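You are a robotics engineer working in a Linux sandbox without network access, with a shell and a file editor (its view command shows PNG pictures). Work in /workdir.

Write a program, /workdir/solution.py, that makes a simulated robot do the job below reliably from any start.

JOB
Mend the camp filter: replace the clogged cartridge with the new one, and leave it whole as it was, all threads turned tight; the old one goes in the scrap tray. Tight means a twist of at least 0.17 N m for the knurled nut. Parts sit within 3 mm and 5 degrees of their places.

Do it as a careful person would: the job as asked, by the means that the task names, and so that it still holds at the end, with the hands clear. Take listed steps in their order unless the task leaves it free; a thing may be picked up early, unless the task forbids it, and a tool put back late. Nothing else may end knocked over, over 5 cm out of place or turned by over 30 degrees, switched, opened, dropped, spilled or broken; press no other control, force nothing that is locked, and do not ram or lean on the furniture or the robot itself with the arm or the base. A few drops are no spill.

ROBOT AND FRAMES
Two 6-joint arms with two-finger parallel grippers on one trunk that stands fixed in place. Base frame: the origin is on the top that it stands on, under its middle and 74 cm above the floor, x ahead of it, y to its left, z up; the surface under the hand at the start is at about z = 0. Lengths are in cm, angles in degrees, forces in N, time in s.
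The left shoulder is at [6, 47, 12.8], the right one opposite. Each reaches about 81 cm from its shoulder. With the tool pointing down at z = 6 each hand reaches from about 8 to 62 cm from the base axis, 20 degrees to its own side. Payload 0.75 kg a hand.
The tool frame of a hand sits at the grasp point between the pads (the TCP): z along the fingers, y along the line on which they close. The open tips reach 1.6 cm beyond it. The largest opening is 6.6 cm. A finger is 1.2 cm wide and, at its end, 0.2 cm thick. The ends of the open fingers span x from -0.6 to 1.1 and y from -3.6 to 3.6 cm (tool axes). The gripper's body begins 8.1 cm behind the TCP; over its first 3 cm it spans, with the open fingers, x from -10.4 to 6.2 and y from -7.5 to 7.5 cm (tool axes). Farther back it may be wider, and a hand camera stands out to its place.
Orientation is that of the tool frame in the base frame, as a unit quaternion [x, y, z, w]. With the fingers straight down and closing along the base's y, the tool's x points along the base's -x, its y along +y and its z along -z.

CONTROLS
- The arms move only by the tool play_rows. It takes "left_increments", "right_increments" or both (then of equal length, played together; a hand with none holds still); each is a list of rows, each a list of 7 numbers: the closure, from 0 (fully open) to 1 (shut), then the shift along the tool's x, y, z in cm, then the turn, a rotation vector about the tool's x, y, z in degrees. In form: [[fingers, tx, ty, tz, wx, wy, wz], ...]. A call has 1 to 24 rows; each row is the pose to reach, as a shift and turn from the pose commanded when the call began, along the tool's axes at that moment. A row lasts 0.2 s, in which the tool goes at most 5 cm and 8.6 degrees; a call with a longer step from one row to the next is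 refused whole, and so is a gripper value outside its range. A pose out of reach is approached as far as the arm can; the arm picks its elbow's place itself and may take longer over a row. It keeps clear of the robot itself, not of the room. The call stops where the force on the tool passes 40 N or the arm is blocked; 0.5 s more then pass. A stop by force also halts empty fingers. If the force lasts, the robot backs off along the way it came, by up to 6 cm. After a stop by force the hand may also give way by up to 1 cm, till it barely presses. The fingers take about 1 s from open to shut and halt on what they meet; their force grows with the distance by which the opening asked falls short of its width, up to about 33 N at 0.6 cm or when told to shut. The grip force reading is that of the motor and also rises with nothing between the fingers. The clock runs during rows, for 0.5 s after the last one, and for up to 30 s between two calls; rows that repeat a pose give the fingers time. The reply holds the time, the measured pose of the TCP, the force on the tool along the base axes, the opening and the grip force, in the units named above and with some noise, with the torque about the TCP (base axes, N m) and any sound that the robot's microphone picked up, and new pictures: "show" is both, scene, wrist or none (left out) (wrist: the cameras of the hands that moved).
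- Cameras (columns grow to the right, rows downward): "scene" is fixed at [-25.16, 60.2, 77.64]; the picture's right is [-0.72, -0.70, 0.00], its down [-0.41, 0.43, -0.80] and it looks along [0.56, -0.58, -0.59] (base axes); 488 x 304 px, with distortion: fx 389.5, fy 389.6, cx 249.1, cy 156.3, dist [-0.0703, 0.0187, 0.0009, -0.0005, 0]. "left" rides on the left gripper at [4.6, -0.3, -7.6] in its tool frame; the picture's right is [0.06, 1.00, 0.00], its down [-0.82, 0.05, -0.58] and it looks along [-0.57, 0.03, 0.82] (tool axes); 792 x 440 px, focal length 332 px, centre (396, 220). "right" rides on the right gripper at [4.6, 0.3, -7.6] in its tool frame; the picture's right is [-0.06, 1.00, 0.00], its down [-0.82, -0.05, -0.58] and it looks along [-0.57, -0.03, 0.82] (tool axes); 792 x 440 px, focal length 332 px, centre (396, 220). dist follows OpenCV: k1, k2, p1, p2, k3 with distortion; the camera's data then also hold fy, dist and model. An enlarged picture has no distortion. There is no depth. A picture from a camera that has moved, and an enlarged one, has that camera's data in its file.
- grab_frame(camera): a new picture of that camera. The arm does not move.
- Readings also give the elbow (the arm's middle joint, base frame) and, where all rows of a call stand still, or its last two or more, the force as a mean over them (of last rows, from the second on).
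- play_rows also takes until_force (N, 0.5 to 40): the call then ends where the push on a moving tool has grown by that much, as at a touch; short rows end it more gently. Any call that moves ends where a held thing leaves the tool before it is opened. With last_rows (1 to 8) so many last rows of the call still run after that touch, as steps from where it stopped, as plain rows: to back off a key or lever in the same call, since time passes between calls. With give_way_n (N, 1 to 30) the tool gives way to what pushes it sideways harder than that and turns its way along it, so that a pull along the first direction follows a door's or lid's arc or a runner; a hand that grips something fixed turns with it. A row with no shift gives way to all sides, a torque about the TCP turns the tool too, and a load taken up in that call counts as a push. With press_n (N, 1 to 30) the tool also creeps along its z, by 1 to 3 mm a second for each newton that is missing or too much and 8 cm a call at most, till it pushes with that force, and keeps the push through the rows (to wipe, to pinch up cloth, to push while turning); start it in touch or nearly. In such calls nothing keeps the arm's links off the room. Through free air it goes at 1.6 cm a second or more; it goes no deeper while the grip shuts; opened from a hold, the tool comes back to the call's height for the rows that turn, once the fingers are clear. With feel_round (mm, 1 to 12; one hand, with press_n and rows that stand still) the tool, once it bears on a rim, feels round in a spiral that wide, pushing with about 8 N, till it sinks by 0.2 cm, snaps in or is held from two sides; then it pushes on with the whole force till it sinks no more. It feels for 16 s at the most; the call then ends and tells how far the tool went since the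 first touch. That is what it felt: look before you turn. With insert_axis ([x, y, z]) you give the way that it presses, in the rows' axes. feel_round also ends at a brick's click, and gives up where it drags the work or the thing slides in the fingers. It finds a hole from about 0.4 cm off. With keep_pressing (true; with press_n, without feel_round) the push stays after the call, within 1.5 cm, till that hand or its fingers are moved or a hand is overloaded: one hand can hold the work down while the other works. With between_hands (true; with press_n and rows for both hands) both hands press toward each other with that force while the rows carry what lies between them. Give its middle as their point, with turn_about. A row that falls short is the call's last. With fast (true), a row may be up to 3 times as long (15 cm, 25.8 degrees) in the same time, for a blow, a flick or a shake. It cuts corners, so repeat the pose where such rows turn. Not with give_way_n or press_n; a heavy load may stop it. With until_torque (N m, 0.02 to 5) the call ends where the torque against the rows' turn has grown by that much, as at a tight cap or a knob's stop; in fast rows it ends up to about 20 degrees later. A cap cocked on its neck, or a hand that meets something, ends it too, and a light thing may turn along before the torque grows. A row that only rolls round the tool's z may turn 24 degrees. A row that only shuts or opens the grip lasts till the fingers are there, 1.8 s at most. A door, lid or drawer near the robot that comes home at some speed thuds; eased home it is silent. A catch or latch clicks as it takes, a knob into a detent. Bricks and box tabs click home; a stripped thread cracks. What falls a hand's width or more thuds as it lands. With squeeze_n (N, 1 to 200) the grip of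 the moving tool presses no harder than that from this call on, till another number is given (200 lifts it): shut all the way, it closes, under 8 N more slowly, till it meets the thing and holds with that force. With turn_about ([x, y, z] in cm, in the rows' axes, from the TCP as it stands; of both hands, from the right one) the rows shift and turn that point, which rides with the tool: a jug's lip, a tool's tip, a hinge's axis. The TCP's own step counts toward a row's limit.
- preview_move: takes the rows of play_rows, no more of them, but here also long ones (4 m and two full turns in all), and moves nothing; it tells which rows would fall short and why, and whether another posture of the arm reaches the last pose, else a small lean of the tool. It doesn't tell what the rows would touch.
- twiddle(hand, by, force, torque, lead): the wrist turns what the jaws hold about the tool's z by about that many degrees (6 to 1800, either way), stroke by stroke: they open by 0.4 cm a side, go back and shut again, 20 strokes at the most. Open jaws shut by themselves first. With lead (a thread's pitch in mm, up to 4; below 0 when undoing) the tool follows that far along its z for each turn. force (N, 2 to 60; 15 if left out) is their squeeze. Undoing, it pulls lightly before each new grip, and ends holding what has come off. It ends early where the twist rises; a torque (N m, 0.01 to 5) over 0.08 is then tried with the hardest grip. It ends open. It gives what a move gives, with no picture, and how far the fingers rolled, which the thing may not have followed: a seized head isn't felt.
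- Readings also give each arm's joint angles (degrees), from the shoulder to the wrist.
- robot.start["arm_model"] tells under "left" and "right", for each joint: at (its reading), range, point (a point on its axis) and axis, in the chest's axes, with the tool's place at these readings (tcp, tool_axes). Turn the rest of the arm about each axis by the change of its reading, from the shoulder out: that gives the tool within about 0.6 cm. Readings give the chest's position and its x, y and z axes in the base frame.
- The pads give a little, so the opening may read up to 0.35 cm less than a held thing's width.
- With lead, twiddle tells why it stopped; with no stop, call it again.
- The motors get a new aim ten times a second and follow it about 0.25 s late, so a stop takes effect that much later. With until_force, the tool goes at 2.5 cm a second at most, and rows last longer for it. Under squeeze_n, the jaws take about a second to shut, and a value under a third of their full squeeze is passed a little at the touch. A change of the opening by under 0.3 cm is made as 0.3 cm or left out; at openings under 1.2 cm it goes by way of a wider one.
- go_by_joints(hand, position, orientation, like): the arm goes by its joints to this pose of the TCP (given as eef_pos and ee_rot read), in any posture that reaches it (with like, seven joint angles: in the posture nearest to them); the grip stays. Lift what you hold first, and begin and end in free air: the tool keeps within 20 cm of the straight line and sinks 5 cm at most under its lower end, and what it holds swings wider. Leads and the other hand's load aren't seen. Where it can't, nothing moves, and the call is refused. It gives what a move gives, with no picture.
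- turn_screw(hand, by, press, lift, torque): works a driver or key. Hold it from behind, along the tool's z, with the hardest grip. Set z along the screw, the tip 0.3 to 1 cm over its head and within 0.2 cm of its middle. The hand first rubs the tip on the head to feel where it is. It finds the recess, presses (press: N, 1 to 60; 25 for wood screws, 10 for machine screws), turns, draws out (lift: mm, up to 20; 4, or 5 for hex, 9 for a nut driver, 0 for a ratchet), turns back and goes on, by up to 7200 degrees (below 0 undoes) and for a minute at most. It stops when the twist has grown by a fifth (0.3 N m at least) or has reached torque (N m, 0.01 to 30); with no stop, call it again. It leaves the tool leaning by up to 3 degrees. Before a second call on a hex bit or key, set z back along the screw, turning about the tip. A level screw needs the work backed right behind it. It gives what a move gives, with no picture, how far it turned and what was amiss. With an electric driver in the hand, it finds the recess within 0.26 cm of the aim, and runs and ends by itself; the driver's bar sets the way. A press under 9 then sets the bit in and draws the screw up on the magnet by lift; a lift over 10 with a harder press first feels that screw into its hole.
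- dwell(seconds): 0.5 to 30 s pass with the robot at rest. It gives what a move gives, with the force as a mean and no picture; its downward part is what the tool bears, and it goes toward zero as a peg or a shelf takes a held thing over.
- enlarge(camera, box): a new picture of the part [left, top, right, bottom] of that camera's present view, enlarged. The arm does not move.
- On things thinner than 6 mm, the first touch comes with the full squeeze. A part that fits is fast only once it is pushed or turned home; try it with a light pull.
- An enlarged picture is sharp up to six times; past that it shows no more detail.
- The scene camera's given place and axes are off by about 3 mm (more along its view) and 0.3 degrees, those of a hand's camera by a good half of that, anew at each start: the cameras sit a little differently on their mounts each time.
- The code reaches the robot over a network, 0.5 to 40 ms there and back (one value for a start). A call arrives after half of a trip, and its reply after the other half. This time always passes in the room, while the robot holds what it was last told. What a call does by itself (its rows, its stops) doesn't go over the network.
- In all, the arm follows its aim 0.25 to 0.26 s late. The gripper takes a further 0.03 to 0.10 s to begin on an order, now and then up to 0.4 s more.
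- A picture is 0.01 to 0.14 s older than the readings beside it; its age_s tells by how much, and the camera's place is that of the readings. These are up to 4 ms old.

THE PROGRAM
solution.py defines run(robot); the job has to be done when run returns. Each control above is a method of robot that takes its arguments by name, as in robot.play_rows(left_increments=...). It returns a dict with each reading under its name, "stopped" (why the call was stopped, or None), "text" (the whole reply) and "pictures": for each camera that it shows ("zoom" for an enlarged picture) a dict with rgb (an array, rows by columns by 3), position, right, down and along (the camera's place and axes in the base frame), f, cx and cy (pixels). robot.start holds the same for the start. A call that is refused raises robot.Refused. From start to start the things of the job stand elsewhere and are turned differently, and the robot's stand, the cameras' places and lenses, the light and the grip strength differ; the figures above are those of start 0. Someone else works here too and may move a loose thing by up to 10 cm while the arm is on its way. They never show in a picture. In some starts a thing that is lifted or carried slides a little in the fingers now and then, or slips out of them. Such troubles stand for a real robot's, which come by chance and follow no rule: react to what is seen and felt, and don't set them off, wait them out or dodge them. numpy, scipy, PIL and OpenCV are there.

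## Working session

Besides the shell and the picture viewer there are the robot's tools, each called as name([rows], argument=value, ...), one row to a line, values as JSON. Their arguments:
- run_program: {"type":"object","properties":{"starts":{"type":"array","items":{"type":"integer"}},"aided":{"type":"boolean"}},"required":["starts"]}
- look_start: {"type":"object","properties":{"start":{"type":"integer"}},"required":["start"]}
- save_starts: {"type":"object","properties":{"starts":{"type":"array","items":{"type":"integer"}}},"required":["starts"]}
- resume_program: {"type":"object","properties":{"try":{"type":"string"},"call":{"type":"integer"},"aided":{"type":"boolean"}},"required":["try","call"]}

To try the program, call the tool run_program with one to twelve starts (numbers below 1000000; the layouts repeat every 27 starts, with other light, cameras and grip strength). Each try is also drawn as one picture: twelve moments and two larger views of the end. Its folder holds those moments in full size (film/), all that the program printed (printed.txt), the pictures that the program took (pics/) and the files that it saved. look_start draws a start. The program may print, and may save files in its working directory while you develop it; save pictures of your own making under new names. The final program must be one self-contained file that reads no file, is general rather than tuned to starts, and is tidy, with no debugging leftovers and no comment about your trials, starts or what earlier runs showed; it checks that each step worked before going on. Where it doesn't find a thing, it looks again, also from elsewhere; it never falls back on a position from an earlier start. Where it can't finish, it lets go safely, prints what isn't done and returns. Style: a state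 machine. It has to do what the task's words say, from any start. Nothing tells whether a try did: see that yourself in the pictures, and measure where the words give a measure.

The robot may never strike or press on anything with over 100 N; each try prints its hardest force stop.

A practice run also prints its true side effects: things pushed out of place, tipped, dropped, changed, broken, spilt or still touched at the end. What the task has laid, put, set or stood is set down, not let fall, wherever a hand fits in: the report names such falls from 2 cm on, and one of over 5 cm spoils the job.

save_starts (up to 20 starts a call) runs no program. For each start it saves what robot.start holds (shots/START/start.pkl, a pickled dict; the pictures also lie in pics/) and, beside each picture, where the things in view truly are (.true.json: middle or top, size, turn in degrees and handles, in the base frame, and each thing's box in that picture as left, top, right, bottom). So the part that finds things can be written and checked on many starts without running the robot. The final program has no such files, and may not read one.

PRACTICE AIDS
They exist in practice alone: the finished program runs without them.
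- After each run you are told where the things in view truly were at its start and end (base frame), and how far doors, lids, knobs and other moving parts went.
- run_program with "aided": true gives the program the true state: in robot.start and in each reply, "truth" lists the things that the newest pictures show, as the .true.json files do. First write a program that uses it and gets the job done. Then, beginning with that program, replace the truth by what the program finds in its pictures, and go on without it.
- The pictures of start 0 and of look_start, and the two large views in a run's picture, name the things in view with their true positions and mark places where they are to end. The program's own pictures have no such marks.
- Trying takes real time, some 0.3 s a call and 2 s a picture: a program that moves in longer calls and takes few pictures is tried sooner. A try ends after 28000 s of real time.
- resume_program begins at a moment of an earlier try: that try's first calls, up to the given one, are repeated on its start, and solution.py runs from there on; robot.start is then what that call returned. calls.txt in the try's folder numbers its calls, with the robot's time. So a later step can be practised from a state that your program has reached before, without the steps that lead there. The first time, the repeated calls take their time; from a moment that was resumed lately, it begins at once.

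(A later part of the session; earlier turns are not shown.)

```bash
cd /workdir; ls; wc -l src/*.py; cat dev/mk.sh; ls dev; ls runs 2>/dev/null | tail -30
```

```text
__pycache__
dev
pics
runs
shots
solution.py
src
src_bak1
src_bak2
src_bak3
src_old
start0
  159 src/a_geom.py
  176 src/b2_models.py
  353 src/b_vision.py
  339 src/c_arm.py
   77 src/d_room.py
  522 src/e_work.py
  349 src/f_job.py
 1975 total
#!/bin/sh
# usage: mk.sh final | mk.sh "python lines"
cd /workdir; cat src/a_geom.py src/b_vision.py src/b2_models.py src/c_arm.py src/d_room.py src/e_work.py src/f_job.py > solution.py
if [ "$1" != final ]; then cat dev/dbg2.py >> solution.py; printf "%b\n" "$1" >> solution.py; fi
python3 -m py_compile solution.py && python3 -c "import os;os.chdir('/tmp');exec(open('/workdir/solution.py').read())"
an1.py
an2.py
an3.py
cal1.py
cal2.py
dbg.py
dbg2.py
e1.py
e10.py
e11.py
e2.py
e3.py
e4.py
e5.py
e6.py
e7.py
e8.py
e9.py
exp.py
fing0.py
fing1.py
kin0.py
lg.sh
lib0.py
mk.sh
mont.py
off.py
ov.py
p1.py
p2.py
p3.py
p4.py
p5.py
p6.py
p7.py
p8.py
pnp0.py
r1.py
sh.py
sub.py
t1.py
t10.py
t11.py
t12.py
t13.py
t14.py
t15.py
t16.py
t17.py
t18.py
t19.py
t2.py
t20.py
t21.py
t3.py
t4.py
t5.py
t6.py
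t7.py
t8.py
t9.py
vis0.py
x0.py
x1.py
x2.py
x3.py
x4.py
x5.py
yk.sh
030_start0
030_start1
030_start14
030_start16
030_start18
030_start2
030_start20
030_start22
030_start3
030_start5
030_start6
030_start9
031_start2
032_start2
033_start10
033_start11
033_start12
033_start13
033_start15
033_start17
033_start19
033_start23
033_start24
033_start25
033_start7
033_start8
034_start12
034_start13
034_start25
035_start8
```

```bash
cd /workdir; cat src/a_geom.py src/b_vision.py
```

```text
from collections import namedtuple

import cv2
import numpy as np
from scipy.spatial.transform import Rotation

UP = np.array([0.0, 0.0, 1.0])


class Trouble(Exception):
    """A step did not work out."""


# ---------------------------------------------------------------- geometry (cm, degrees)

def turn(rotvec):
    return cv2.Rodrigues(np.radians(np.asarray(rotvec, float)))[0]


def rotvec(R):
    return Rotation.from_matrix(R).as_rotvec(degrees=True)


def about_y(angle):
    c, s = np.cos(np.radians(angle)), np.sin(np.radians(angle))
    return np.array([[c, 0, s], [0, 1, 0], [-s, 0, c]])


def about_z(angle):
    c, s = np.cos(np.radians(angle)), np.sin(np.radians(angle))
    return np.array([[c, -s, 0], [s, c, 0], [0, 0, 1]])


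def unit(v):
    return v / np.linalg.norm(v, axis=-1, keepdims=True)


def wrap(angle, period=360.0):
    return (angle + period / 2) % period - period / 2


def heading(v):
    return float(np.degrees(np.arctan2(v[1], v[0])))


def towards(angle):
    return about_z(angle)[:, 0]


def flat(v):
    return np.array([v[0], v[1], 0.0])


def span(v):
    return float(np.hypot(v[0], v[1]))


def angle_between(a, b):
    return float(np.degrees(np.arctan2(np.linalg.norm(np.cross(a, b)), a @ b)))


def swing(a, b):
    """The least rotation that takes direction a to direction b."""
    axis = np.cross(a, b)
    return turn(axis / (np.linalg.norm(axis) + 1e-12) * angle_between(a, b))


class Pose:
    """A place and an orientation."""

    def __init__(self, p=(0, 0, 0), R=np.eye(3)):
        self.p, self.R = np.array(p, float), np.array(R, float)

    def __matmul__(self, other):
        return Pose(self.p + self.R @ other.p, self.R @ other.R)

    def __call__(self, points):
        return np.asarray(points, float) @ self.R.T + self.p

    @property
    def axis(self):
        return self.R[:, 2]

    @property
    def tilt(self):
        return angle_between(self.axis, UP)

    @property
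    def yaw(self):
        return heading(self.R[:, 0])

    def inverse(self):
        return Pose(-self.R.T @ self.p, self.R.T)

    def shifted(self, by):
        return Pose(self.p + by, self.R)

    def raised(self, by):
        return self.shifted(UP * by)

    def nudged(self, x):
        """Shifted by x[:3] and turned about its own origin by x[3:], both along the world's axes."""
        return Pose(self.p + x[:3], turn(x[3:]) @ self.R)

    def to(self, other):
        """The nudge that leads to the other pose."""
        return np.r_[other.p - self.p, rotvec(other.R @ self.R.T)]


def covariance(spread, R):
    """The covariance of a nudge whose standard deviations are given along and about these axes."""
    axes = np.kron(np.eye(2), R) * spread
    return axes @ axes.T


def upright(point, yaw=0.0):
    return Pose(point, about_z(yaw))


def pointing_down(yaw, lean=0.0):
    """Tool axes with the hand's camera looking towards yaw, and the fingers leaning that way."""
    return about_z(yaw) @ about_y(180 - lean)


# ---------------------------------------------------------------- arm kinematics

UPPER_ARM = np.array([5.955, 0.0, 30.0])
FOREARM, HAND = 30.0, 19.97
JOINT_LOW = np.array([-170, -100, 28, -170, -100, -172])
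JOINT_HIGH = np.array([170, 67, 170, 170, 122, 172])


def forward(q):
    """Tool pose seen from the shoulder, and its Jacobian (cm and degrees per degree)."""
    R, point = np.eye(3), np.zeros(3)
    axes, points = [], []
    links = (0 * UP, UPPER_ARM, FOREARM * UP, 0 * UP, 0 * UP, HAND * UP)
    for angle, column, link in zip(q, (2, 1, 1, 2, 1, 2), links):
        axes.append(R[:, column])
        points.append(point)
        R = R @ (about_z(angle) if column == 2 else about_y(angle))
        point = point + R @ link
    axes = np.array(axes)
    return Pose(point, R), np.vstack([np.radians(np.cross(axes, point - np.array(points))).T, axes.T])


def inverse(pose):
    """Joint angles (elbow up) for a tool pose seen from the shoulder; None if it is too far."""
    wrist = pose.p - HAND * pose.axis
    upper, far = np.linalg.norm(UPPER_ARM), np.linalg.norm(wrist)
    if not 5 < far < upper + FOREARM:
        return None
    bend = np.degrees(np.arccos((far ** 2 - upper ** 2 - FOREARM ** 2) / (2 * upper * FOREARM)))
    inner = np.degrees(np.arccos((far ** 2 + upper ** 2 - FOREARM ** 2) / (2 * upper * far)))
    kink = heading(UPPER_ARM[[2, 0]])
    q = [heading(wrist), heading([wrist[2], span(wrist)]) - inner - kink, bend + kink]
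    M = (about_z(q[0]) @ about_y(q[1] + q[2])).T @ pose.R
    return np.array(q + [heading(M[:, 2]), heading([M[2, 2], span(M[:, 2])]), heading([-M[2, 0], M[2, 1]])])


# ---------------------------------------------------------------- pictures and edges

TABLE_COLOUR = np.array([180.0, 165.0, 138.0])


def table_gain(images):
    """The factors that give the table, which fills most of these pictures, its standard colour."""
    colours = np.vstack([image[::4, ::4].reshape(-1, 3) for image in images])
    colours = colours[colours.sum(1) > 0.6 * np.percentile(colours.sum(1), 90)]
    hues = np.c_[blueness(colours), redness(colours)]
    usual = np.median(hues[hues[:, 0] < np.percentile(hues[:, 0], 70)], axis=0)
    return TABLE_COLOUR / np.median(colours[np.abs(hues - usual).max(1) < 0.015], axis=0)


class View:
    """A picture with the best known pose of its camera."""

    def __init__(self, picture, gain=1.0):
        self.image = (np.asarray(picture["rgb"]) * gain).astype(np.float32)
        self.f = picture["f"]
        self.centre = np.array([picture["cx"], picture["cy"]]) - 0.5
        axes = np.array([picture["right"], picture["down"], picture["along"]]).T
        self.camera = Pose(picture["position"], Rotation.from_matrix(axes).as_matrix())
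        self.hidden = np.zeros(self.image.shape[:2], np.uint8)

    def project(self, points):
        d = (np.asarray(points, float) - self.camera.p) @ self.camera.R
        return self.centre + self.f * d[..., :2] / np.maximum(d[..., 2:], 0.5)

    def depth(self, points):
        return (points - self.camera.p) @ self.camera.axis

    def on_level(self, pixels, z):
        """Where the rays through these pixels meet the level z."""
        q = (np.asarray(pixels, float) - self.centre) / self.f
        rays = np.concatenate([q, np.ones_like(q[..., :1])], -1) @ self.camera.R.T
        return self.camera.p + rays * (z - self.camera.p[2]) / np.minimum(rays[..., 2:], -1e-3)

    def colours(self, pixels):
        pixels = pixels.astype(np.float32)
        return cv2.remap(self.image, pixels[..., 0], pixels[..., 1], cv2.INTER_LINEAR, borderValue=(np.nan,) * 3)

    def cover(self, clouds, margin=3):
        """The mask of what is hidden, with the outlines of these point clouds added."""
        mask = self.hidden.copy()
        for cloud in clouds:
            cloud = cloud[self.depth(cloud) > 0.5]
            if len(cloud) > 2:
                hull = cv2.convexHull(np.round(self.project(cloud)).astype(np.int32))
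                cv2.fillConvexPoly(mask, hull, 1)
                cv2.polylines(mask, [hull], True, 1, 2 * margin + 1)
        return mask

    def patches(self, test, z, blockers=()):
        """The patches of one colour, laid on the level z: (pose along the long side, area, length) of each."""
        mask = test(cv2.GaussianBlur(self.image, (0, 0), 1)) & (self.cover(blockers) == 0)
        mask = cv2.morphologyEx(mask.astype(np.uint8), cv2.MORPH_CLOSE, np.ones((5, 5), np.uint8))
        mask = cv2.morphologyEx(mask, cv2.MORPH_OPEN, np.ones((3, 3), np.uint8))
        for contour in cv2.findContours(mask, cv2.RETR_EXTERNAL, cv2.CHAIN_APPROX_SIMPLE)[0]:
            rim = cv2.convexHull(self.on_level(contour[:, 0], z)[:, :2].astype(np.float32))
            middle, (length, width), angle = cv2.minAreaRect(rim)
            pose = Pose([*middle, 0], about_z(angle + 90 * (width > length)))
            if span(pose.p - self.camera.p) < 2.5 * (self.camera.p[2] - z):
                yield pose, cv2.contourArea(rim), max(length, width)

    def shows(self, pixels, mask):
        height, width = mask.shape
        u, v = np.moveaxis(np.round(pixels).astype(int), -1, 0)
        within = (u > 3) & (u < width - 4) & (v > 3) & (v < height - 4)
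        return within & (mask[np.clip(v, 0, height - 1), np.clip(u, 0, width - 1)] == 0)


def blueness(c):
    return (c[..., 2] - c[..., 0]) / (c.sum(-1) + 20)


def redness(c):
    return (c[..., 0] - c[..., 1]) / (c.sum(-1) + 20)


def greenness(c):
    return (c[..., 1] - np.maximum(c[..., 0], c[..., 2])) / (c.sum(-1) + 20)


def tint(c):
    return (c.max(-1) - c.min(-1)) / (c.sum(-1) + 20)


def is_blue(c):
    return blueness(c) > 0.1


def is_red(c):
    return redness(c) > 0.24


def is_green(c):
    return greenness(c) > 0.06


def is_grey(c):
    return (tint(c) < 0.035) & (c.sum(-1) > 0.4 * TABLE_COLOUR.sum())


def is_dark(c):
    return (tint(c) < 0.08) & (c.sum(-1) < 0.42 * TABLE_COLOUR.sum())


def is_table(c):
    hue = (np.abs(blueness(c) - blueness(TABLE_COLOUR)) < 0.03) & (np.abs(redness(c) - redness(TABLE_COLOUR)) < 0.02)
    return hue & (c.sum(-1) > 0.55 * TABLE_COLOUR.sum())


# Edge tests: how well the colours on the two sides of an edge suit it.
# 1 or more is a clear edge; nan means that no edge could be seen against this background.

def darker(inside, outside):
    return np.log((outside.sum(-1) + 15) / (inside.sum(-1) + 15)) / 0.7


def dimmer(inside, outside):
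    return 8 * darker(inside, outside)


def blacker(inside, outside):
    return np.where(inside.sum(-1) < 0.65 * TABLE_COLOUR.sum(), 1.5 * darker(inside, outside), 0)


def as_black(inside, outside):
    return np.where(is_dark(outside), np.nan, blacker(inside, outside))


def bluer(inside, outside):
    gain = (blueness(inside) - np.maximum(blueness(outside), -0.02)) / 0.12
    return np.where(blueness(inside) > 0.06, np.where(is_blue(outside), np.nan, gain), 0)


def deeper(inside, outside):
    gain = (blueness(inside) - blueness(outside)) / 0.09
    return np.where(blueness(inside) > 0.06, np.where(blueness(outside) > 0.16, np.nan, gain), 0)


def warmer(inside, outside):
    gain = np.log((inside[..., 0] + 10) / (outside[..., 0] + 10)) / 0.5 + (blueness(outside) - blueness(inside)) / 0.2
    return np.where(blueness(inside) < -0.015, gain, 0)


def redder(inside, outside):
    return np.where(redness(inside) > 0.18, (redness(inside) - redness(outside)) / 0.16, 0)


def greener(inside, outside):
    return (greenness(inside) - np.maximum(greenness(outside), -0.01)) / 0.08


def greyer(inside, outside):
    return np.where(inside.sum(-1) > 0.3 * TABLE_COLOUR.sum(), (np.minimum(tint(outside), 0.08) - tint(inside)) / 0.04, 0)


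def differs(inside, outside):
    return np.abs(np.log((inside + 8) / (outside + 8))).max(-1) / 0.15


def plainer(inside, outside):
    return np.where(tint(inside) < 0.05, np.maximum(greyer(inside, outside), 0.7 * differs(inside, outside)), 0)


def shadier(inside, outside):
    return 4 * darker(inside, outside)


def reverse(test):
    return lambda inside, outside: test(outside, inside)


def find_edges(view, pixels, normals, reach, test):
    """Along each normal, the nearest step that passes the test; whether there is one; whether one should show."""
    steps = np.arange(-reach - 3, reach + 3.01, 0.5)
    profile = view.colours(pixels[:, None] + steps[None, :, None] * normals[:, None])
    at = [profile[:, k:k + len(steps) - 12] for k in range(13)]
    score = test((at[1] + at[3] + at[4]) / 3, (at[8] + at[9] + at[11]) / 3)
    blind, score = np.isnan(score[:, score.shape[1] // 2]), np.nan_to_num(score, nan=-1)
    slope = np.nan_to_num(np.linalg.norm(at[4] - at[8], axis=-1))
    slope /= slope.max(1, keepdims=True) + 1e-6
    best = (np.minimum(score, 1) + 0.3 * slope - 0.3 * np.abs(steps[6:-6]) / reach).argmax(1)
    found = score[np.arange(len(pixels)), best] > 0.5
    offset = steps[6:-6][best]
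    fine = np.arange(-2.5, 2.51, 0.5)
    for _ in range(2):
        profile = view.colours(pixels[:, None] + (offset[:, None] + fine)[..., None] * normals[:, None])
        step = profile[:, :2].mean(1) - profile[:, -2:].mean(1)
        slope = np.einsum("nsc,nc->ns", profile[:, :-1] - profile[:, 1:], step)
        slope = np.clip(slope - 0.3 * slope.max(1, keepdims=True), 0, None)
        offset = offset + np.nan_to_num(slope @ (fine[1:] - 0.25) / (slope.sum(1) + 1e-9))
    return pixels + offset[:, None] * normals, found, found | ~blind


def circle(radius, z, count=48, centre=(0, 0)):
    a = np.arange(count) * 2 * np.pi / count
    return np.c_[centre[0] + radius * np.cos(a), centre[1] + radius * np.sin(a), np.full(count, z)]


def lathe(*profile):
    return np.vstack([circle(radius, z) for radius, z in profile])


def box(half_x, half_y, low, high):
    return np.array([[x, y, z] for x in (-half_x, half_x) for y in (-half_y, half_y) for z in (low, high)], float)


def rounded_box(half_x, half_y, low, high, radius):
    angles = np.radians(np.linspace(0, 90, 5))
    ball = np.array([[np.cos(e) * np.cos(a), np.cos(e) * np.sin(a), np.sin(e)] for e in angles for a in angles])
    corners = box(half_x - radius, half_y - radius, low + radius, high - radius)
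    return np.vstack([c + radius * ball * np.sign(c - corners.mean(0)) for c in corners])


class Outline:
    """The silhouette of a convex cloud of points.

    keep picks the stretches that are to be used; under so many pixels a cm (detail) it is left out;
    nothing but the fingers can hide one that is on top.
    """

    def __init__(self, cloud, test, keep=None, step=3, detail=0, on_top=False):
        self.cloud, self.test, self.keep, self.step, self.detail, self.on_top = cloud, test, keep, step, detail, on_top

    def shifted(self, by):
        return Outline(self.cloud + by, self.test, self.keep, self.step, self.detail, self.on_top)

    def trace(self, view, pose):
        """Points on the edge in the thing's own frame, and their outward normals in the picture."""
        world = pose(self.cloud)
        pixels, depth = view.project(world), np.maximum(view.depth(world), 0.5)
        a = cv2.convexHull(pixels.astype(np.float32), returnPoints=False).ravel()
        b = np.roll(a, -1)
        side = pixels[b] - pixels[a]
        length = np.linalg.norm(side, axis=1)
        run = np.r_[0, np.cumsum(length)]
        s = np.arange(0, run[-1] - 1e-3, max(self.step, run[-1] / 500))
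        k = np.searchsorted(run, s, "right") - 1
        t = (s - run[k]) / length[k]
        t = (t * depth[a[k]] / (t * depth[a[k]] + (1 - t) * depth[b[k]]))[:, None]
        points = self.cloud[a[k]] * (1 - t) + self.cloud[b[k]] * t
        normals = side[k][:, ::-1] * [1, -1] / length[k, None]
        keep = np.full(len(points), view.f > self.detail * depth.mean())
        if self.keep:
            keep &= self.keep(points, pose.inverse()(view.camera.p))
        return points[keep], normals[keep]


class Line:
    """A straight edge from a to b; the outside is to the left of it in the picture."""

    def __init__(self, a, b, test, count=10):
        self.points, self.test, self.on_top = np.linspace(a, b, count), test, True

    def trace(self, view, pose):
        ends = view.project(pose(self.points[[0, -1]]))
        return self.points, np.tile(unit(ends[1] - ends[0])[::-1] * [1, -1], (len(self.points), 1))


class Tipped:
    """An edge of a thing that lies in the pose rest."""

    def __init__(self, edge, rest):
        self.edge, self.rest, self.test, self.on_top = edge, rest, edge.test, False

    def trace(self, view, pose):
        points, normals = self.edge.trace(view, pose @ self.rest)
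        return self.rest(points), normals


class Sighting:
    """The outcome of a fit: the pose, what the picture told about it, and how well the edges agreed."""

    def __init__(self, pose, information, matched, expected, pixels):
        self.pose, self.information, self.matched, self.pixels = pose, information, matched, pixels
        self.expected, self.share = expected, matched / max(expected, 1)
        self.sure = matched >= 20 and self.share > 0.45


def traced(view, edges, pose, mask):
    """For each edge, those of its points that are in sight, with their pixels and normals."""
    for edge in edges:
        points, normals = edge.trace(view, pose)
        pixels = view.project(pose(points))
        shown = view.shows(pixels, view.hidden if edge.on_top else mask)
        if shown.any():
            yield edge, points[shown], pixels[shown], normals[shown]


def best_shift(view, edges, pose, mask, reach):
    """The shift in the picture at which most edges pass their tests."""
    steps = np.arange(-reach, reach + 1, max(1.5, reach / 24))
    shifts = np.stack(np.meshgrid(steps, steps), -1).reshape(-1, 2)
    total = -0.01 * np.linalg.norm(shifts, axis=1)
    gap = max(2.0, steps[1] - steps[0])
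    for edge, _, pixels, normals in traced(view, edges, pose, mask):
        pixels, normals = pixels[::2], normals[::2]
        at = pixels[None] + shifts[:, None]
        score = edge.test(view.colours(at - gap * normals), view.colours(at + gap * normals))
        total = total + (np.clip(np.nan_to_num(score), 0, 1) * view.shows(at, view.hidden)).sum(1)
    return shifts[total.argmax()]


def best_lean(view, edges, pose, blockers, reach):
    """The pose, leant about its foot by up to so many degrees, at which most edges pass their tests."""
    steps = np.arange(-reach, reach + 0.01, 0.25)
    leans = np.stack(np.meshgrid(steps, steps, [0.0]), -1).reshape(-1, 3)
    total = -1.5 * np.linalg.norm(leans, axis=1)
    for edge, points, _, normals in traced(view, edges, pose, view.cover(blockers)):
        at = view.project(pose(points) + np.cross(np.radians(leans)[:, None], pose(points) - pose.p))
        score = edge.test(view.colours(at - 2 * normals), view.colours(at + 2 * normals))
        total = total + (np.clip(np.nan_to_num(score), 0, 1) * view.shows(at, view.hidden)).sum(1)
    return pose.nudged(np.r_[0, 0, 0, leans[total.argmax()]])


def locate(view, edges, guess, spread, blockers=(), search=0, start=None, reaches=(6, 4, 2.5, 2)):
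    """Fit a thing's pose to its edges.

    spread: the guess's standard deviations or its covariance; search: how many pixels off it may seem;
    start: the pose to begin with, if not the guess.
    """
    spread = np.asarray(spread, float)
    prior = np.linalg.inv(spread if spread.ndim == 2 else np.diag(spread ** 2))
    mask, pose = view.cover(blockers), start or guess
    x = guess.to(pose)
    shift = best_shift(view, edges, pose, mask, search) if search else np.zeros(2)
    for reach in reaches:
        rows = [(points, normals, *find_edges(view, pixels + shift, normals, reach, edge.test))
                for edge, points, pixels, normals in traced(view, edges, pose, mask)]
        shift = np.zeros(2)
        if not rows:
            return Sighting(guess, np.zeros((6, 6)), 0, 0, np.zeros((0, 2)))
        points, normals, seen, found, due = (np.concatenate(column) for column in zip(*rows))
        points, normals, seen = points[found], normals[found], seen[found]
        noise = 0.3 * np.sqrt(max(len(points) / 15, 1))
        for width in (4 * reach, reach, reach / 3, reach / 4, reach / 4):
            world = pose(points)
            pixels = view.project(world)
            miss = ((pixels - seen) * normals).sum(1)
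            across = np.c_[normals, -(normals * (pixels - view.centre)).sum(1) / view.f]
            pull = across @ view.camera.R.T * (view.f / view.depth(world))[:, None]
            J = np.c_[pull, np.radians(np.cross(world - pose.p, pull))]
            weight = 1 / (1 + (miss / width) ** 2) / noise ** 2
            information = J.T @ (J * weight[:, None])
            x = x - np.linalg.solve(information + prior, J.T @ (weight * miss) + prior @ x)
            pose = guess.nudged(x)
    close = np.abs(miss) < 1.2
    return Sighting(pose, information, int(close.sum()), int(due.sum()), seen[close])
```

```bash
cd /workdir; cat src/b2_models.py src/d_room.py
```

```text
# ---------------------------------------------------------------- the things: origin under the middle, x along the length

class Kind:
    """The shape and looks of a thing, and how it is gripped.

    patch: the colour, height and area of what shows of it from above.
    tips: how high above its underside the fingertips hold it; lean: the hand's lean then.
    clear: how far the hand has to go up from there for the fingers to be over it.
    blur: by how many degrees its tilt in the fingers may be misjudged.
    """
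    tilt, bite, mark = 0, 0.0, np.zeros(3)

    def __init__(self, body, edges, patch, width=0.0, tips=0.0, squeeze=0, lean=0.0, pad=0.25, blur=4.0, is_round=True):
        self.body, self.edges, self.patch, self.blur, self.is_round = body, edges, patch, blur, is_round
        self.width, self.tips, self.squeeze, self.lean, self.pad = width, tips, squeeze, lean, pad
        self.height, self.radius = body[:, 2].max(), np.hypot(body[:, 0], body[:, 1]).max()
        self.opening = min(width + 1.5, FULL_OPENING)
        self.clear = patch[1] - tips + 0.9
        self.standing = self

    def grasp(self, lean=None):
        """The hand's pose, seen from the thing."""
        R = pointing_down(0, self.lean if lean is None else lean)
        height = max(self.tips + self.bite, 0.15 - self.bite * R[2, 2] + 0.45 * abs(R[0, 2]))
        return Pose(UP * height - R @ [self.pad, 0, FINGERTIP - self.bite], R)

    def attitudes(self):
        """All the ways in which the thing may lie after a fall."""
        kind = self.standing
        if kind is TOPPED_BLOCK:
            return [kind] + BLOCK.attitudes()
        return [kind] + [Fallen(kind, tilt) for tilt in (TUMBLES[kind].tilts if kind in TUMBLES else ())]


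class Fallen(Kind):
    """A round thing that has tipped towards x. The origin is under the point of its axis at which it is gripped."""

    def __init__(self, standing, tilt):
        tumble = TUMBLES[standing]
        pivot = Pose(R=about_y(tilt)) @ Pose(-tumble.grip * UP)
        level = -pivot(standing.body)[:, 2].min()
        self.tilt, self.bite, self.rest = tilt, tumble.bite, pivot.raised(level)
        self.mark = self.rest(tumble.mark * UP)
        super().__init__(self.rest(standing.body), [Tipped(edge, self.rest) for edge in tumble.edges],
                         (standing.patch[0], self.mark[2], 0.65 * standing.patch[2]),
                         standing.width, level - tumble.bite, standing.squeeze, is_round=tilt == 180)
        self.standing, self.clear = standing, self.height - self.tips + 0.9

    def righted(self):
        """The next attitude on the way to standing."""
        return Fallen(self.standing, np.sign(self.tilt) * (90 if abs(self.tilt) > 100 else TUMBLES[self.standing].rights_at))


def disc(radius, low, high, bevel=0.1):
    return lathe((radius - bevel, low), (radius, low + bevel), (radius, high - bevel), (radius - bevel, high))


def facing(points, eye):
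    """Which points of a round part lie on the side that is turned to the eye."""
    return points[:, :2] @ eye[:2] > (points[:, :2] ** 2).sum(1)


def averted(points, eye):
    return ~facing(points, eye)


def from_above(points, eye):
    return points[:, 2] < eye[2]


def from_below(points, eye):
    return points[:, 2] > eye[2]


def between(low, high):
    return lambda points, eye: (points[:, 2] > low) & (points[:, 2] < high)


FULL_OPENING, FINGERTIP = 6.6, 1.58
ROD_OFFSET, ROD_TOP, TRAY_FLOOR = 5.2, 18.7, 0.4

NUT_HOLE = Outline(circle(0.34, 1.64), darker, from_above, step=1.5, detail=20, on_top=True)
NUT = Kind(np.vstack([disc(1.2, 0.5, 1.7), circle(0.65, 0)]),
           [Outline(disc(1.2, 0.55, 1.7, 0.06), bluer, step=2, on_top=True), NUT_HOLE],
           (is_blue, 1.5, 4.5), width=2.3, tips=0.6, squeeze=20, pad=0.0, blur=6)
YOKE = Kind(box(6.6, 1.3, 0, 1),
            [Outline(box(6.6, 1.29, 1, 1), plainer)]
            + [Outline(circle(0.4, 1, centre=(x, 0)), shadier, step=1.5, detail=15) for x in (-ROD_OFFSET, ROD_OFFSET)],
            (is_grey, 1.0, 34), width=2.6, tips=0.2, squeeze=28, blur=0.8, is_round=False)
DOME = Kind(np.vstack([disc(2.95, 0, 12.6), circle(1.4, 14)]),
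            [Outline(disc(1.4, 12.6, 14), deeper, step=2),
             Outline(disc(2.95, 0, 12.6, 0.05), dimmer, between(-1, 12.5), step=4)],
            (is_blue, 13.6, 7), width=5.9, tips=10.0, squeeze=20, lean=6, blur=1.5)
STRAINER = Kind(disc(2.2, 0, 1),
                [Outline(disc(2.2, 0, 1), greener), Outline(circle(1.93, 1), reverse(greener), detail=24)],
                (is_green, 0.9, 15), width=4.4, tips=0.2, squeeze=20)
BLOCK = Kind(np.vstack([disc(2.2, 0, 2.4), circle(0.5, 3.2)]), [Outline(disc(2.2, 0, 2.4), blacker)],
             (is_dark, 2.0, 16), width=4.4, tips=0.5, squeeze=24)
TOPPED_BLOCK = Kind(disc(2.2, 0, 3.4),
                    [edge.shifted(2.4 * UP) for edge in STRAINER.edges] + [Outline(circle(2.17, 0.05), blacker, facing)],
                    (is_green, 3.3, 15), width=4.4, tips=0.9, squeeze=24)
RING = Kind(disc(1.9, 0, 0.8), [Outline(disc(1.9, 0, 0.8), redder)],
            (is_red, 0.7, 11), width=3.8, tips=0.15, squeeze=5, blur=12)
CARTRIDGE = Kind(np.vstack([disc(2.1, 0, 7.0), circle(0.6, 8.6)]),
                 [Outline(disc(2.1, 6.4, 7.0), bluer, averted), Outline(circle(2.1, 6.4), reverse(warmer), facing),
                  Outline(circle(2.02, 1.25), warmer, facing),
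                  Outline(lathe((2.02, 1.25), (2.02, 6.4)), differs, between(1.8, 5.5))],
                 (is_blue, 7.0, 14), width=4.2, tips=4.7, squeeze=24, blur=2.3)

# How a round thing looks from any side; the tilts at which it rests; where on its axis it is gripped, and how far the
# fingers reach past that; where on its axis its colour is; the tilt from which it drops upright by itself.
Tumble = namedtuple("Tumble", "edges tilts grip bite mark rights_at")
TUMBLES = {
    NUT: Tumble([Outline(disc(1.2, 0.5, 1.7, 0.06), bluer, step=2), Outline(disc(0.65, 0, 0.5, 0.03), bluer, step=2),
                 NUT_HOLE, Outline(circle(0.34, 0.06), darker, from_below, step=1.5, detail=20)],
                (42, 90, 180), 1.05, 0.45, 1.0, 0),
    DOME: Tumble(DOME.edges, (90,), 9.0, 1.4, 13.3, 0),
    STRAINER: Tumble(STRAINER.edges[:1], (90,), 0.5, 0.5, 0.5, 35),
    BLOCK: Tumble(BLOCK.edges + [Outline(disc(0.5, 2.4, 3.2), as_black, step=1.5)], (90, 155), 1.3, 0.8, 1.3, 15),
    RING: Tumble(RING.edges, (90,), 0.4, 0.5, 0.4, 35),
    CARTRIDGE: Tumble([Outline(disc(2.1, 0, 1.25), bluer, between(-1, 1.1), step=2),
                       Outline(disc(2.1, 6.4, 7.0), bluer, between(6.55, 8), step=2),
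                       Outline(disc(0.58, 7.0, 8.6, 0.2), bluer, between(7.3, 9), step=2),
                       Outline(circle(2.05, 1.25), differs, facing), Outline(circle(2.05, 6.4), differs, facing),
                       CARTRIDGE.edges[-1]], (90,), 4.5, 1.2, 0.6, 0)}

TRAY = Kind(box(6.5, 5.5, 0, 2.5), [Outline(rounded_box(6.5, 5.5, 0, 2.5, 0.8), redder)],
            (is_red, 2.0, 143), is_round=False)
BASE = Kind(box(11.6, 6, 0, 3), [Outline(rounded_box(9.52, 6, 0, 2.85, 0.56), bluer, between(1.4, 3), step=2)],
            (is_blue, 2.4, 230), is_round=False)
BASE_RIMS = ([box(9.9, 0.4, 2, 3) + [0, y, 0] for y in (-6, 6)] + [box(0.4, 6.4, 2, 3) + [x, 0, 0] for x in (-9.5, 9.5)])
ROD = lathe((0.3, 3.5), (0.3, ROD_TOP - 0.15), (0.19, ROD_TOP))
ROD_EDGES = [edge.shifted([x, 0, 0]) for x in (-ROD_OFFSET, ROD_OFFSET) for edge in (
    Outline(ROD, differs, between(5, 18.2), step=4), Outline(ROD, differs, between(18.5, 19), step=1.5, detail=15))]
FRAME = box(6.6, 3, 0, 19.7)
BARB = Kind(disc(0.45, 1, 2), [], (None, 2, 2), width=0.9, tips=0.85, squeeze=200, lean=42)
PULLING, PUSHING = Pose([-10.5, -2, 0]) @ BARB.grasp(), Pose([-9.9, -0.3, 0.5]) @ BARB.grasp()

FINGER = np.array([[-1.36, 0.313, -1.5], [-0.2, -0.02, FINGERTIP], [0.678, -0.018, FINGERTIP],
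                   [0.725, 0.393, FINGERTIP], [1.324, 1.813, -1.5]])


def finger_corners(opening, side):
    return (FINGER + [0, opening / 2, 0]) * [1, side, 1]


def finger_edges(opening):
    edges = []
    for side in (-1, 1):
        corners = finger_corners(opening, side)
        for a, b in ((0, 1), (1, 2), (3, 4)):
            a, b = (corners[a], corners[b])[::side]
            edges.append(Line(a + 0.15 * (b - a), b + 0.15 * (a - b), darker))
    return edges


def finger_clouds(opening):
    """Convex pieces that hide what the fingers hide from the hand's camera."""
    clouds = []
    for side in (-1, 1):
        c = finger_corners(opening, side)
        root, knuckle = c[1] + 2.6 * (c[0] - c[1]), c[3] + 1.5 * (c[4] - c[3])
        wide = np.array([0, 14.0 * side, 0])
        clouds += [np.vstack([c, root, knuckle]), np.vstack([root, knuckle, root + wide, knuckle + wide])]
    return clouds


def hand_cloud(opening):
    """Points on the outside of the hand: fingers, rail, camera, motor housing and wrist."""
    half = opening / 2
    fingers = [[x, side * (half + y), z] for back, front, thick, z in ((-0.2, 0.8, 0.4, FINGERTIP), (-1.3, 1.4, 1.8, -1.5))
               for x in (back, front) for y in (0, thick) for side in (-1, 1)]
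    slabs = ((-2.6, 2.9, half + 2.7, -4.5), (-2, 2, 7.5, -7.4), (2, 6.2, 1, -7.4),
             (-12, -4, 2.4, -10), (-12, 6.2, 3, -14), (-4, 4, 4, -20))
    return np.array(fingers + [[x, y, z] for back, front, side, z in slabs
                               for x in np.linspace(back, front, 4) for y in np.linspace(-side, side, 5)])


# ---------------------------------------------------------------- free space over the table

CELLS = np.stack(np.meshgrid(np.arange(-10.0, 75), np.arange(-75.0, 75), [0.0], indexing="ij"), -1)[:, :, 0]
TALL = 26.9
TRUNK = circle(6.5, TALL)


def footprint(cloud, margin=0):
    mask = np.zeros(CELLS.shape[:2], np.uint8)
    hull = cv2.convexHull(np.round((cloud - CELLS[0, 0])[:, 1::-1]).astype(np.int32))
    cv2.fillConvexPoly(mask, hull, 1)
    return cv2.dilate(mask, np.ones((2 * margin + 1,) * 2, np.uint8)) > 0


def height_at(heights, point):
    x, y = np.clip(np.round(point - CELLS[0, 0])[:2].astype(int), 0, np.subtract(heights.shape, 1))
    return heights[x, y]


def chart(views, known):
    """Heights over the table, apart from the known things: 0 where it was seen bare, tall where something hid it."""
    bare = hidden = np.zeros(CELLS.shape[:2], bool)
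    for view in views:
        pixels = view.project(CELLS)
        shown = view.shows(pixels, view.cover(known, 6)) & (view.depth(CELLS) > 5)
        shown &= np.linalg.norm(CELLS - view.camera.p, axis=-1) < 2 * view.camera.p[2]
        table = is_table(np.mean([view.colours(pixels + shift) for shift in 1.5 * circle(1, 0, 6)[:, :2]], 0))
        bare, hidden = bare | (shown & table), hidden | (shown & ~table)
    near_known = np.any([footprint(cloud, 3) for cloud in known], 0)
    block = np.ones((3, 3), np.uint8)
    bare = cv2.morphologyEx((bare | near_known).astype(np.uint8), cv2.MORPH_OPEN, block)
    bare = cv2.morphologyEx(bare, cv2.MORPH_CLOSE, block) > 0
    return np.where(bare, 0, np.where(hidden, TALL, 0.5))


def clears_table(kind, lean):
    """Whether the body of the hand stays off the table when it holds a thing with this lean."""
    cloud = hand_cloud(kind.opening)
    return kind.grasp(lean)(cloud[cloud[:, 2] < -4])[:, 2].min() > 0.9


class Room:
    """Tells how far points are, sideways, from anything that stands as high as they."""

    def __init__(self, heights, things):
        for cloud in things + [TRUNK]:
            heights = np.maximum(heights, footprint(cloud) * min(cloud[:, 2].max(), TALL))
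        self.gaps = np.array([cv2.distanceTransform((heights <= z).astype(np.uint8), cv2.DIST_L2, 5) for z in range(28)])

    def gap(self, points):
        index = np.round(np.atleast_2d(points) - CELLS[0, 0] - 1.5 * UP).astype(int)
        x, y, z = np.clip(index, 0, [CELLS.shape[0] - 1, CELLS.shape[1] - 1, 27]).T
        return min(float(self.gaps[z, x, y].min()), 50) - 0.5

    def clearance(self, arm, kind, point, yaw, lean):
        """The free space round the hand that holds a thing at a point; -inf if the arm cannot hold it so."""
        hand = upright(point, yaw) @ kind.grasp(lean)
        postures = arm.joints(hand), arm.joints(hand.raised(3))
        if any(q is None or q[4] < 12 for q in postures) or not clears_table(kind, lean):
            return -np.inf
        return min(self.gap(hand(hand_cloud(kind.opening))), 3.5)

    def approach(self, arm, kind, point, yaws=None, leans=None):
        """The best way to hold a thing that stands at a point: (free space round the hand, yaw, lean)."""
        bearing = arm.bearing(point)
        best, best_score = (-np.inf, bearing, kind.lean), -np.inf
        for lean in leans or [kind.lean]:
            for yaw in yaws or bearing + np.array([0, 20, -20, 40, -40, 65, -65, 90, -90, 120, -120]):
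                gap = self.clearance(arm, kind, point, yaw, lean)
                score = gap - 0.01 * abs(wrap(yaw - bearing)) - 0.02 * abs(lean)
                if score > best_score:
                    best, best_score = (gap, yaw, lean), score
                if gap == 3.5:
                    break
        return best
```

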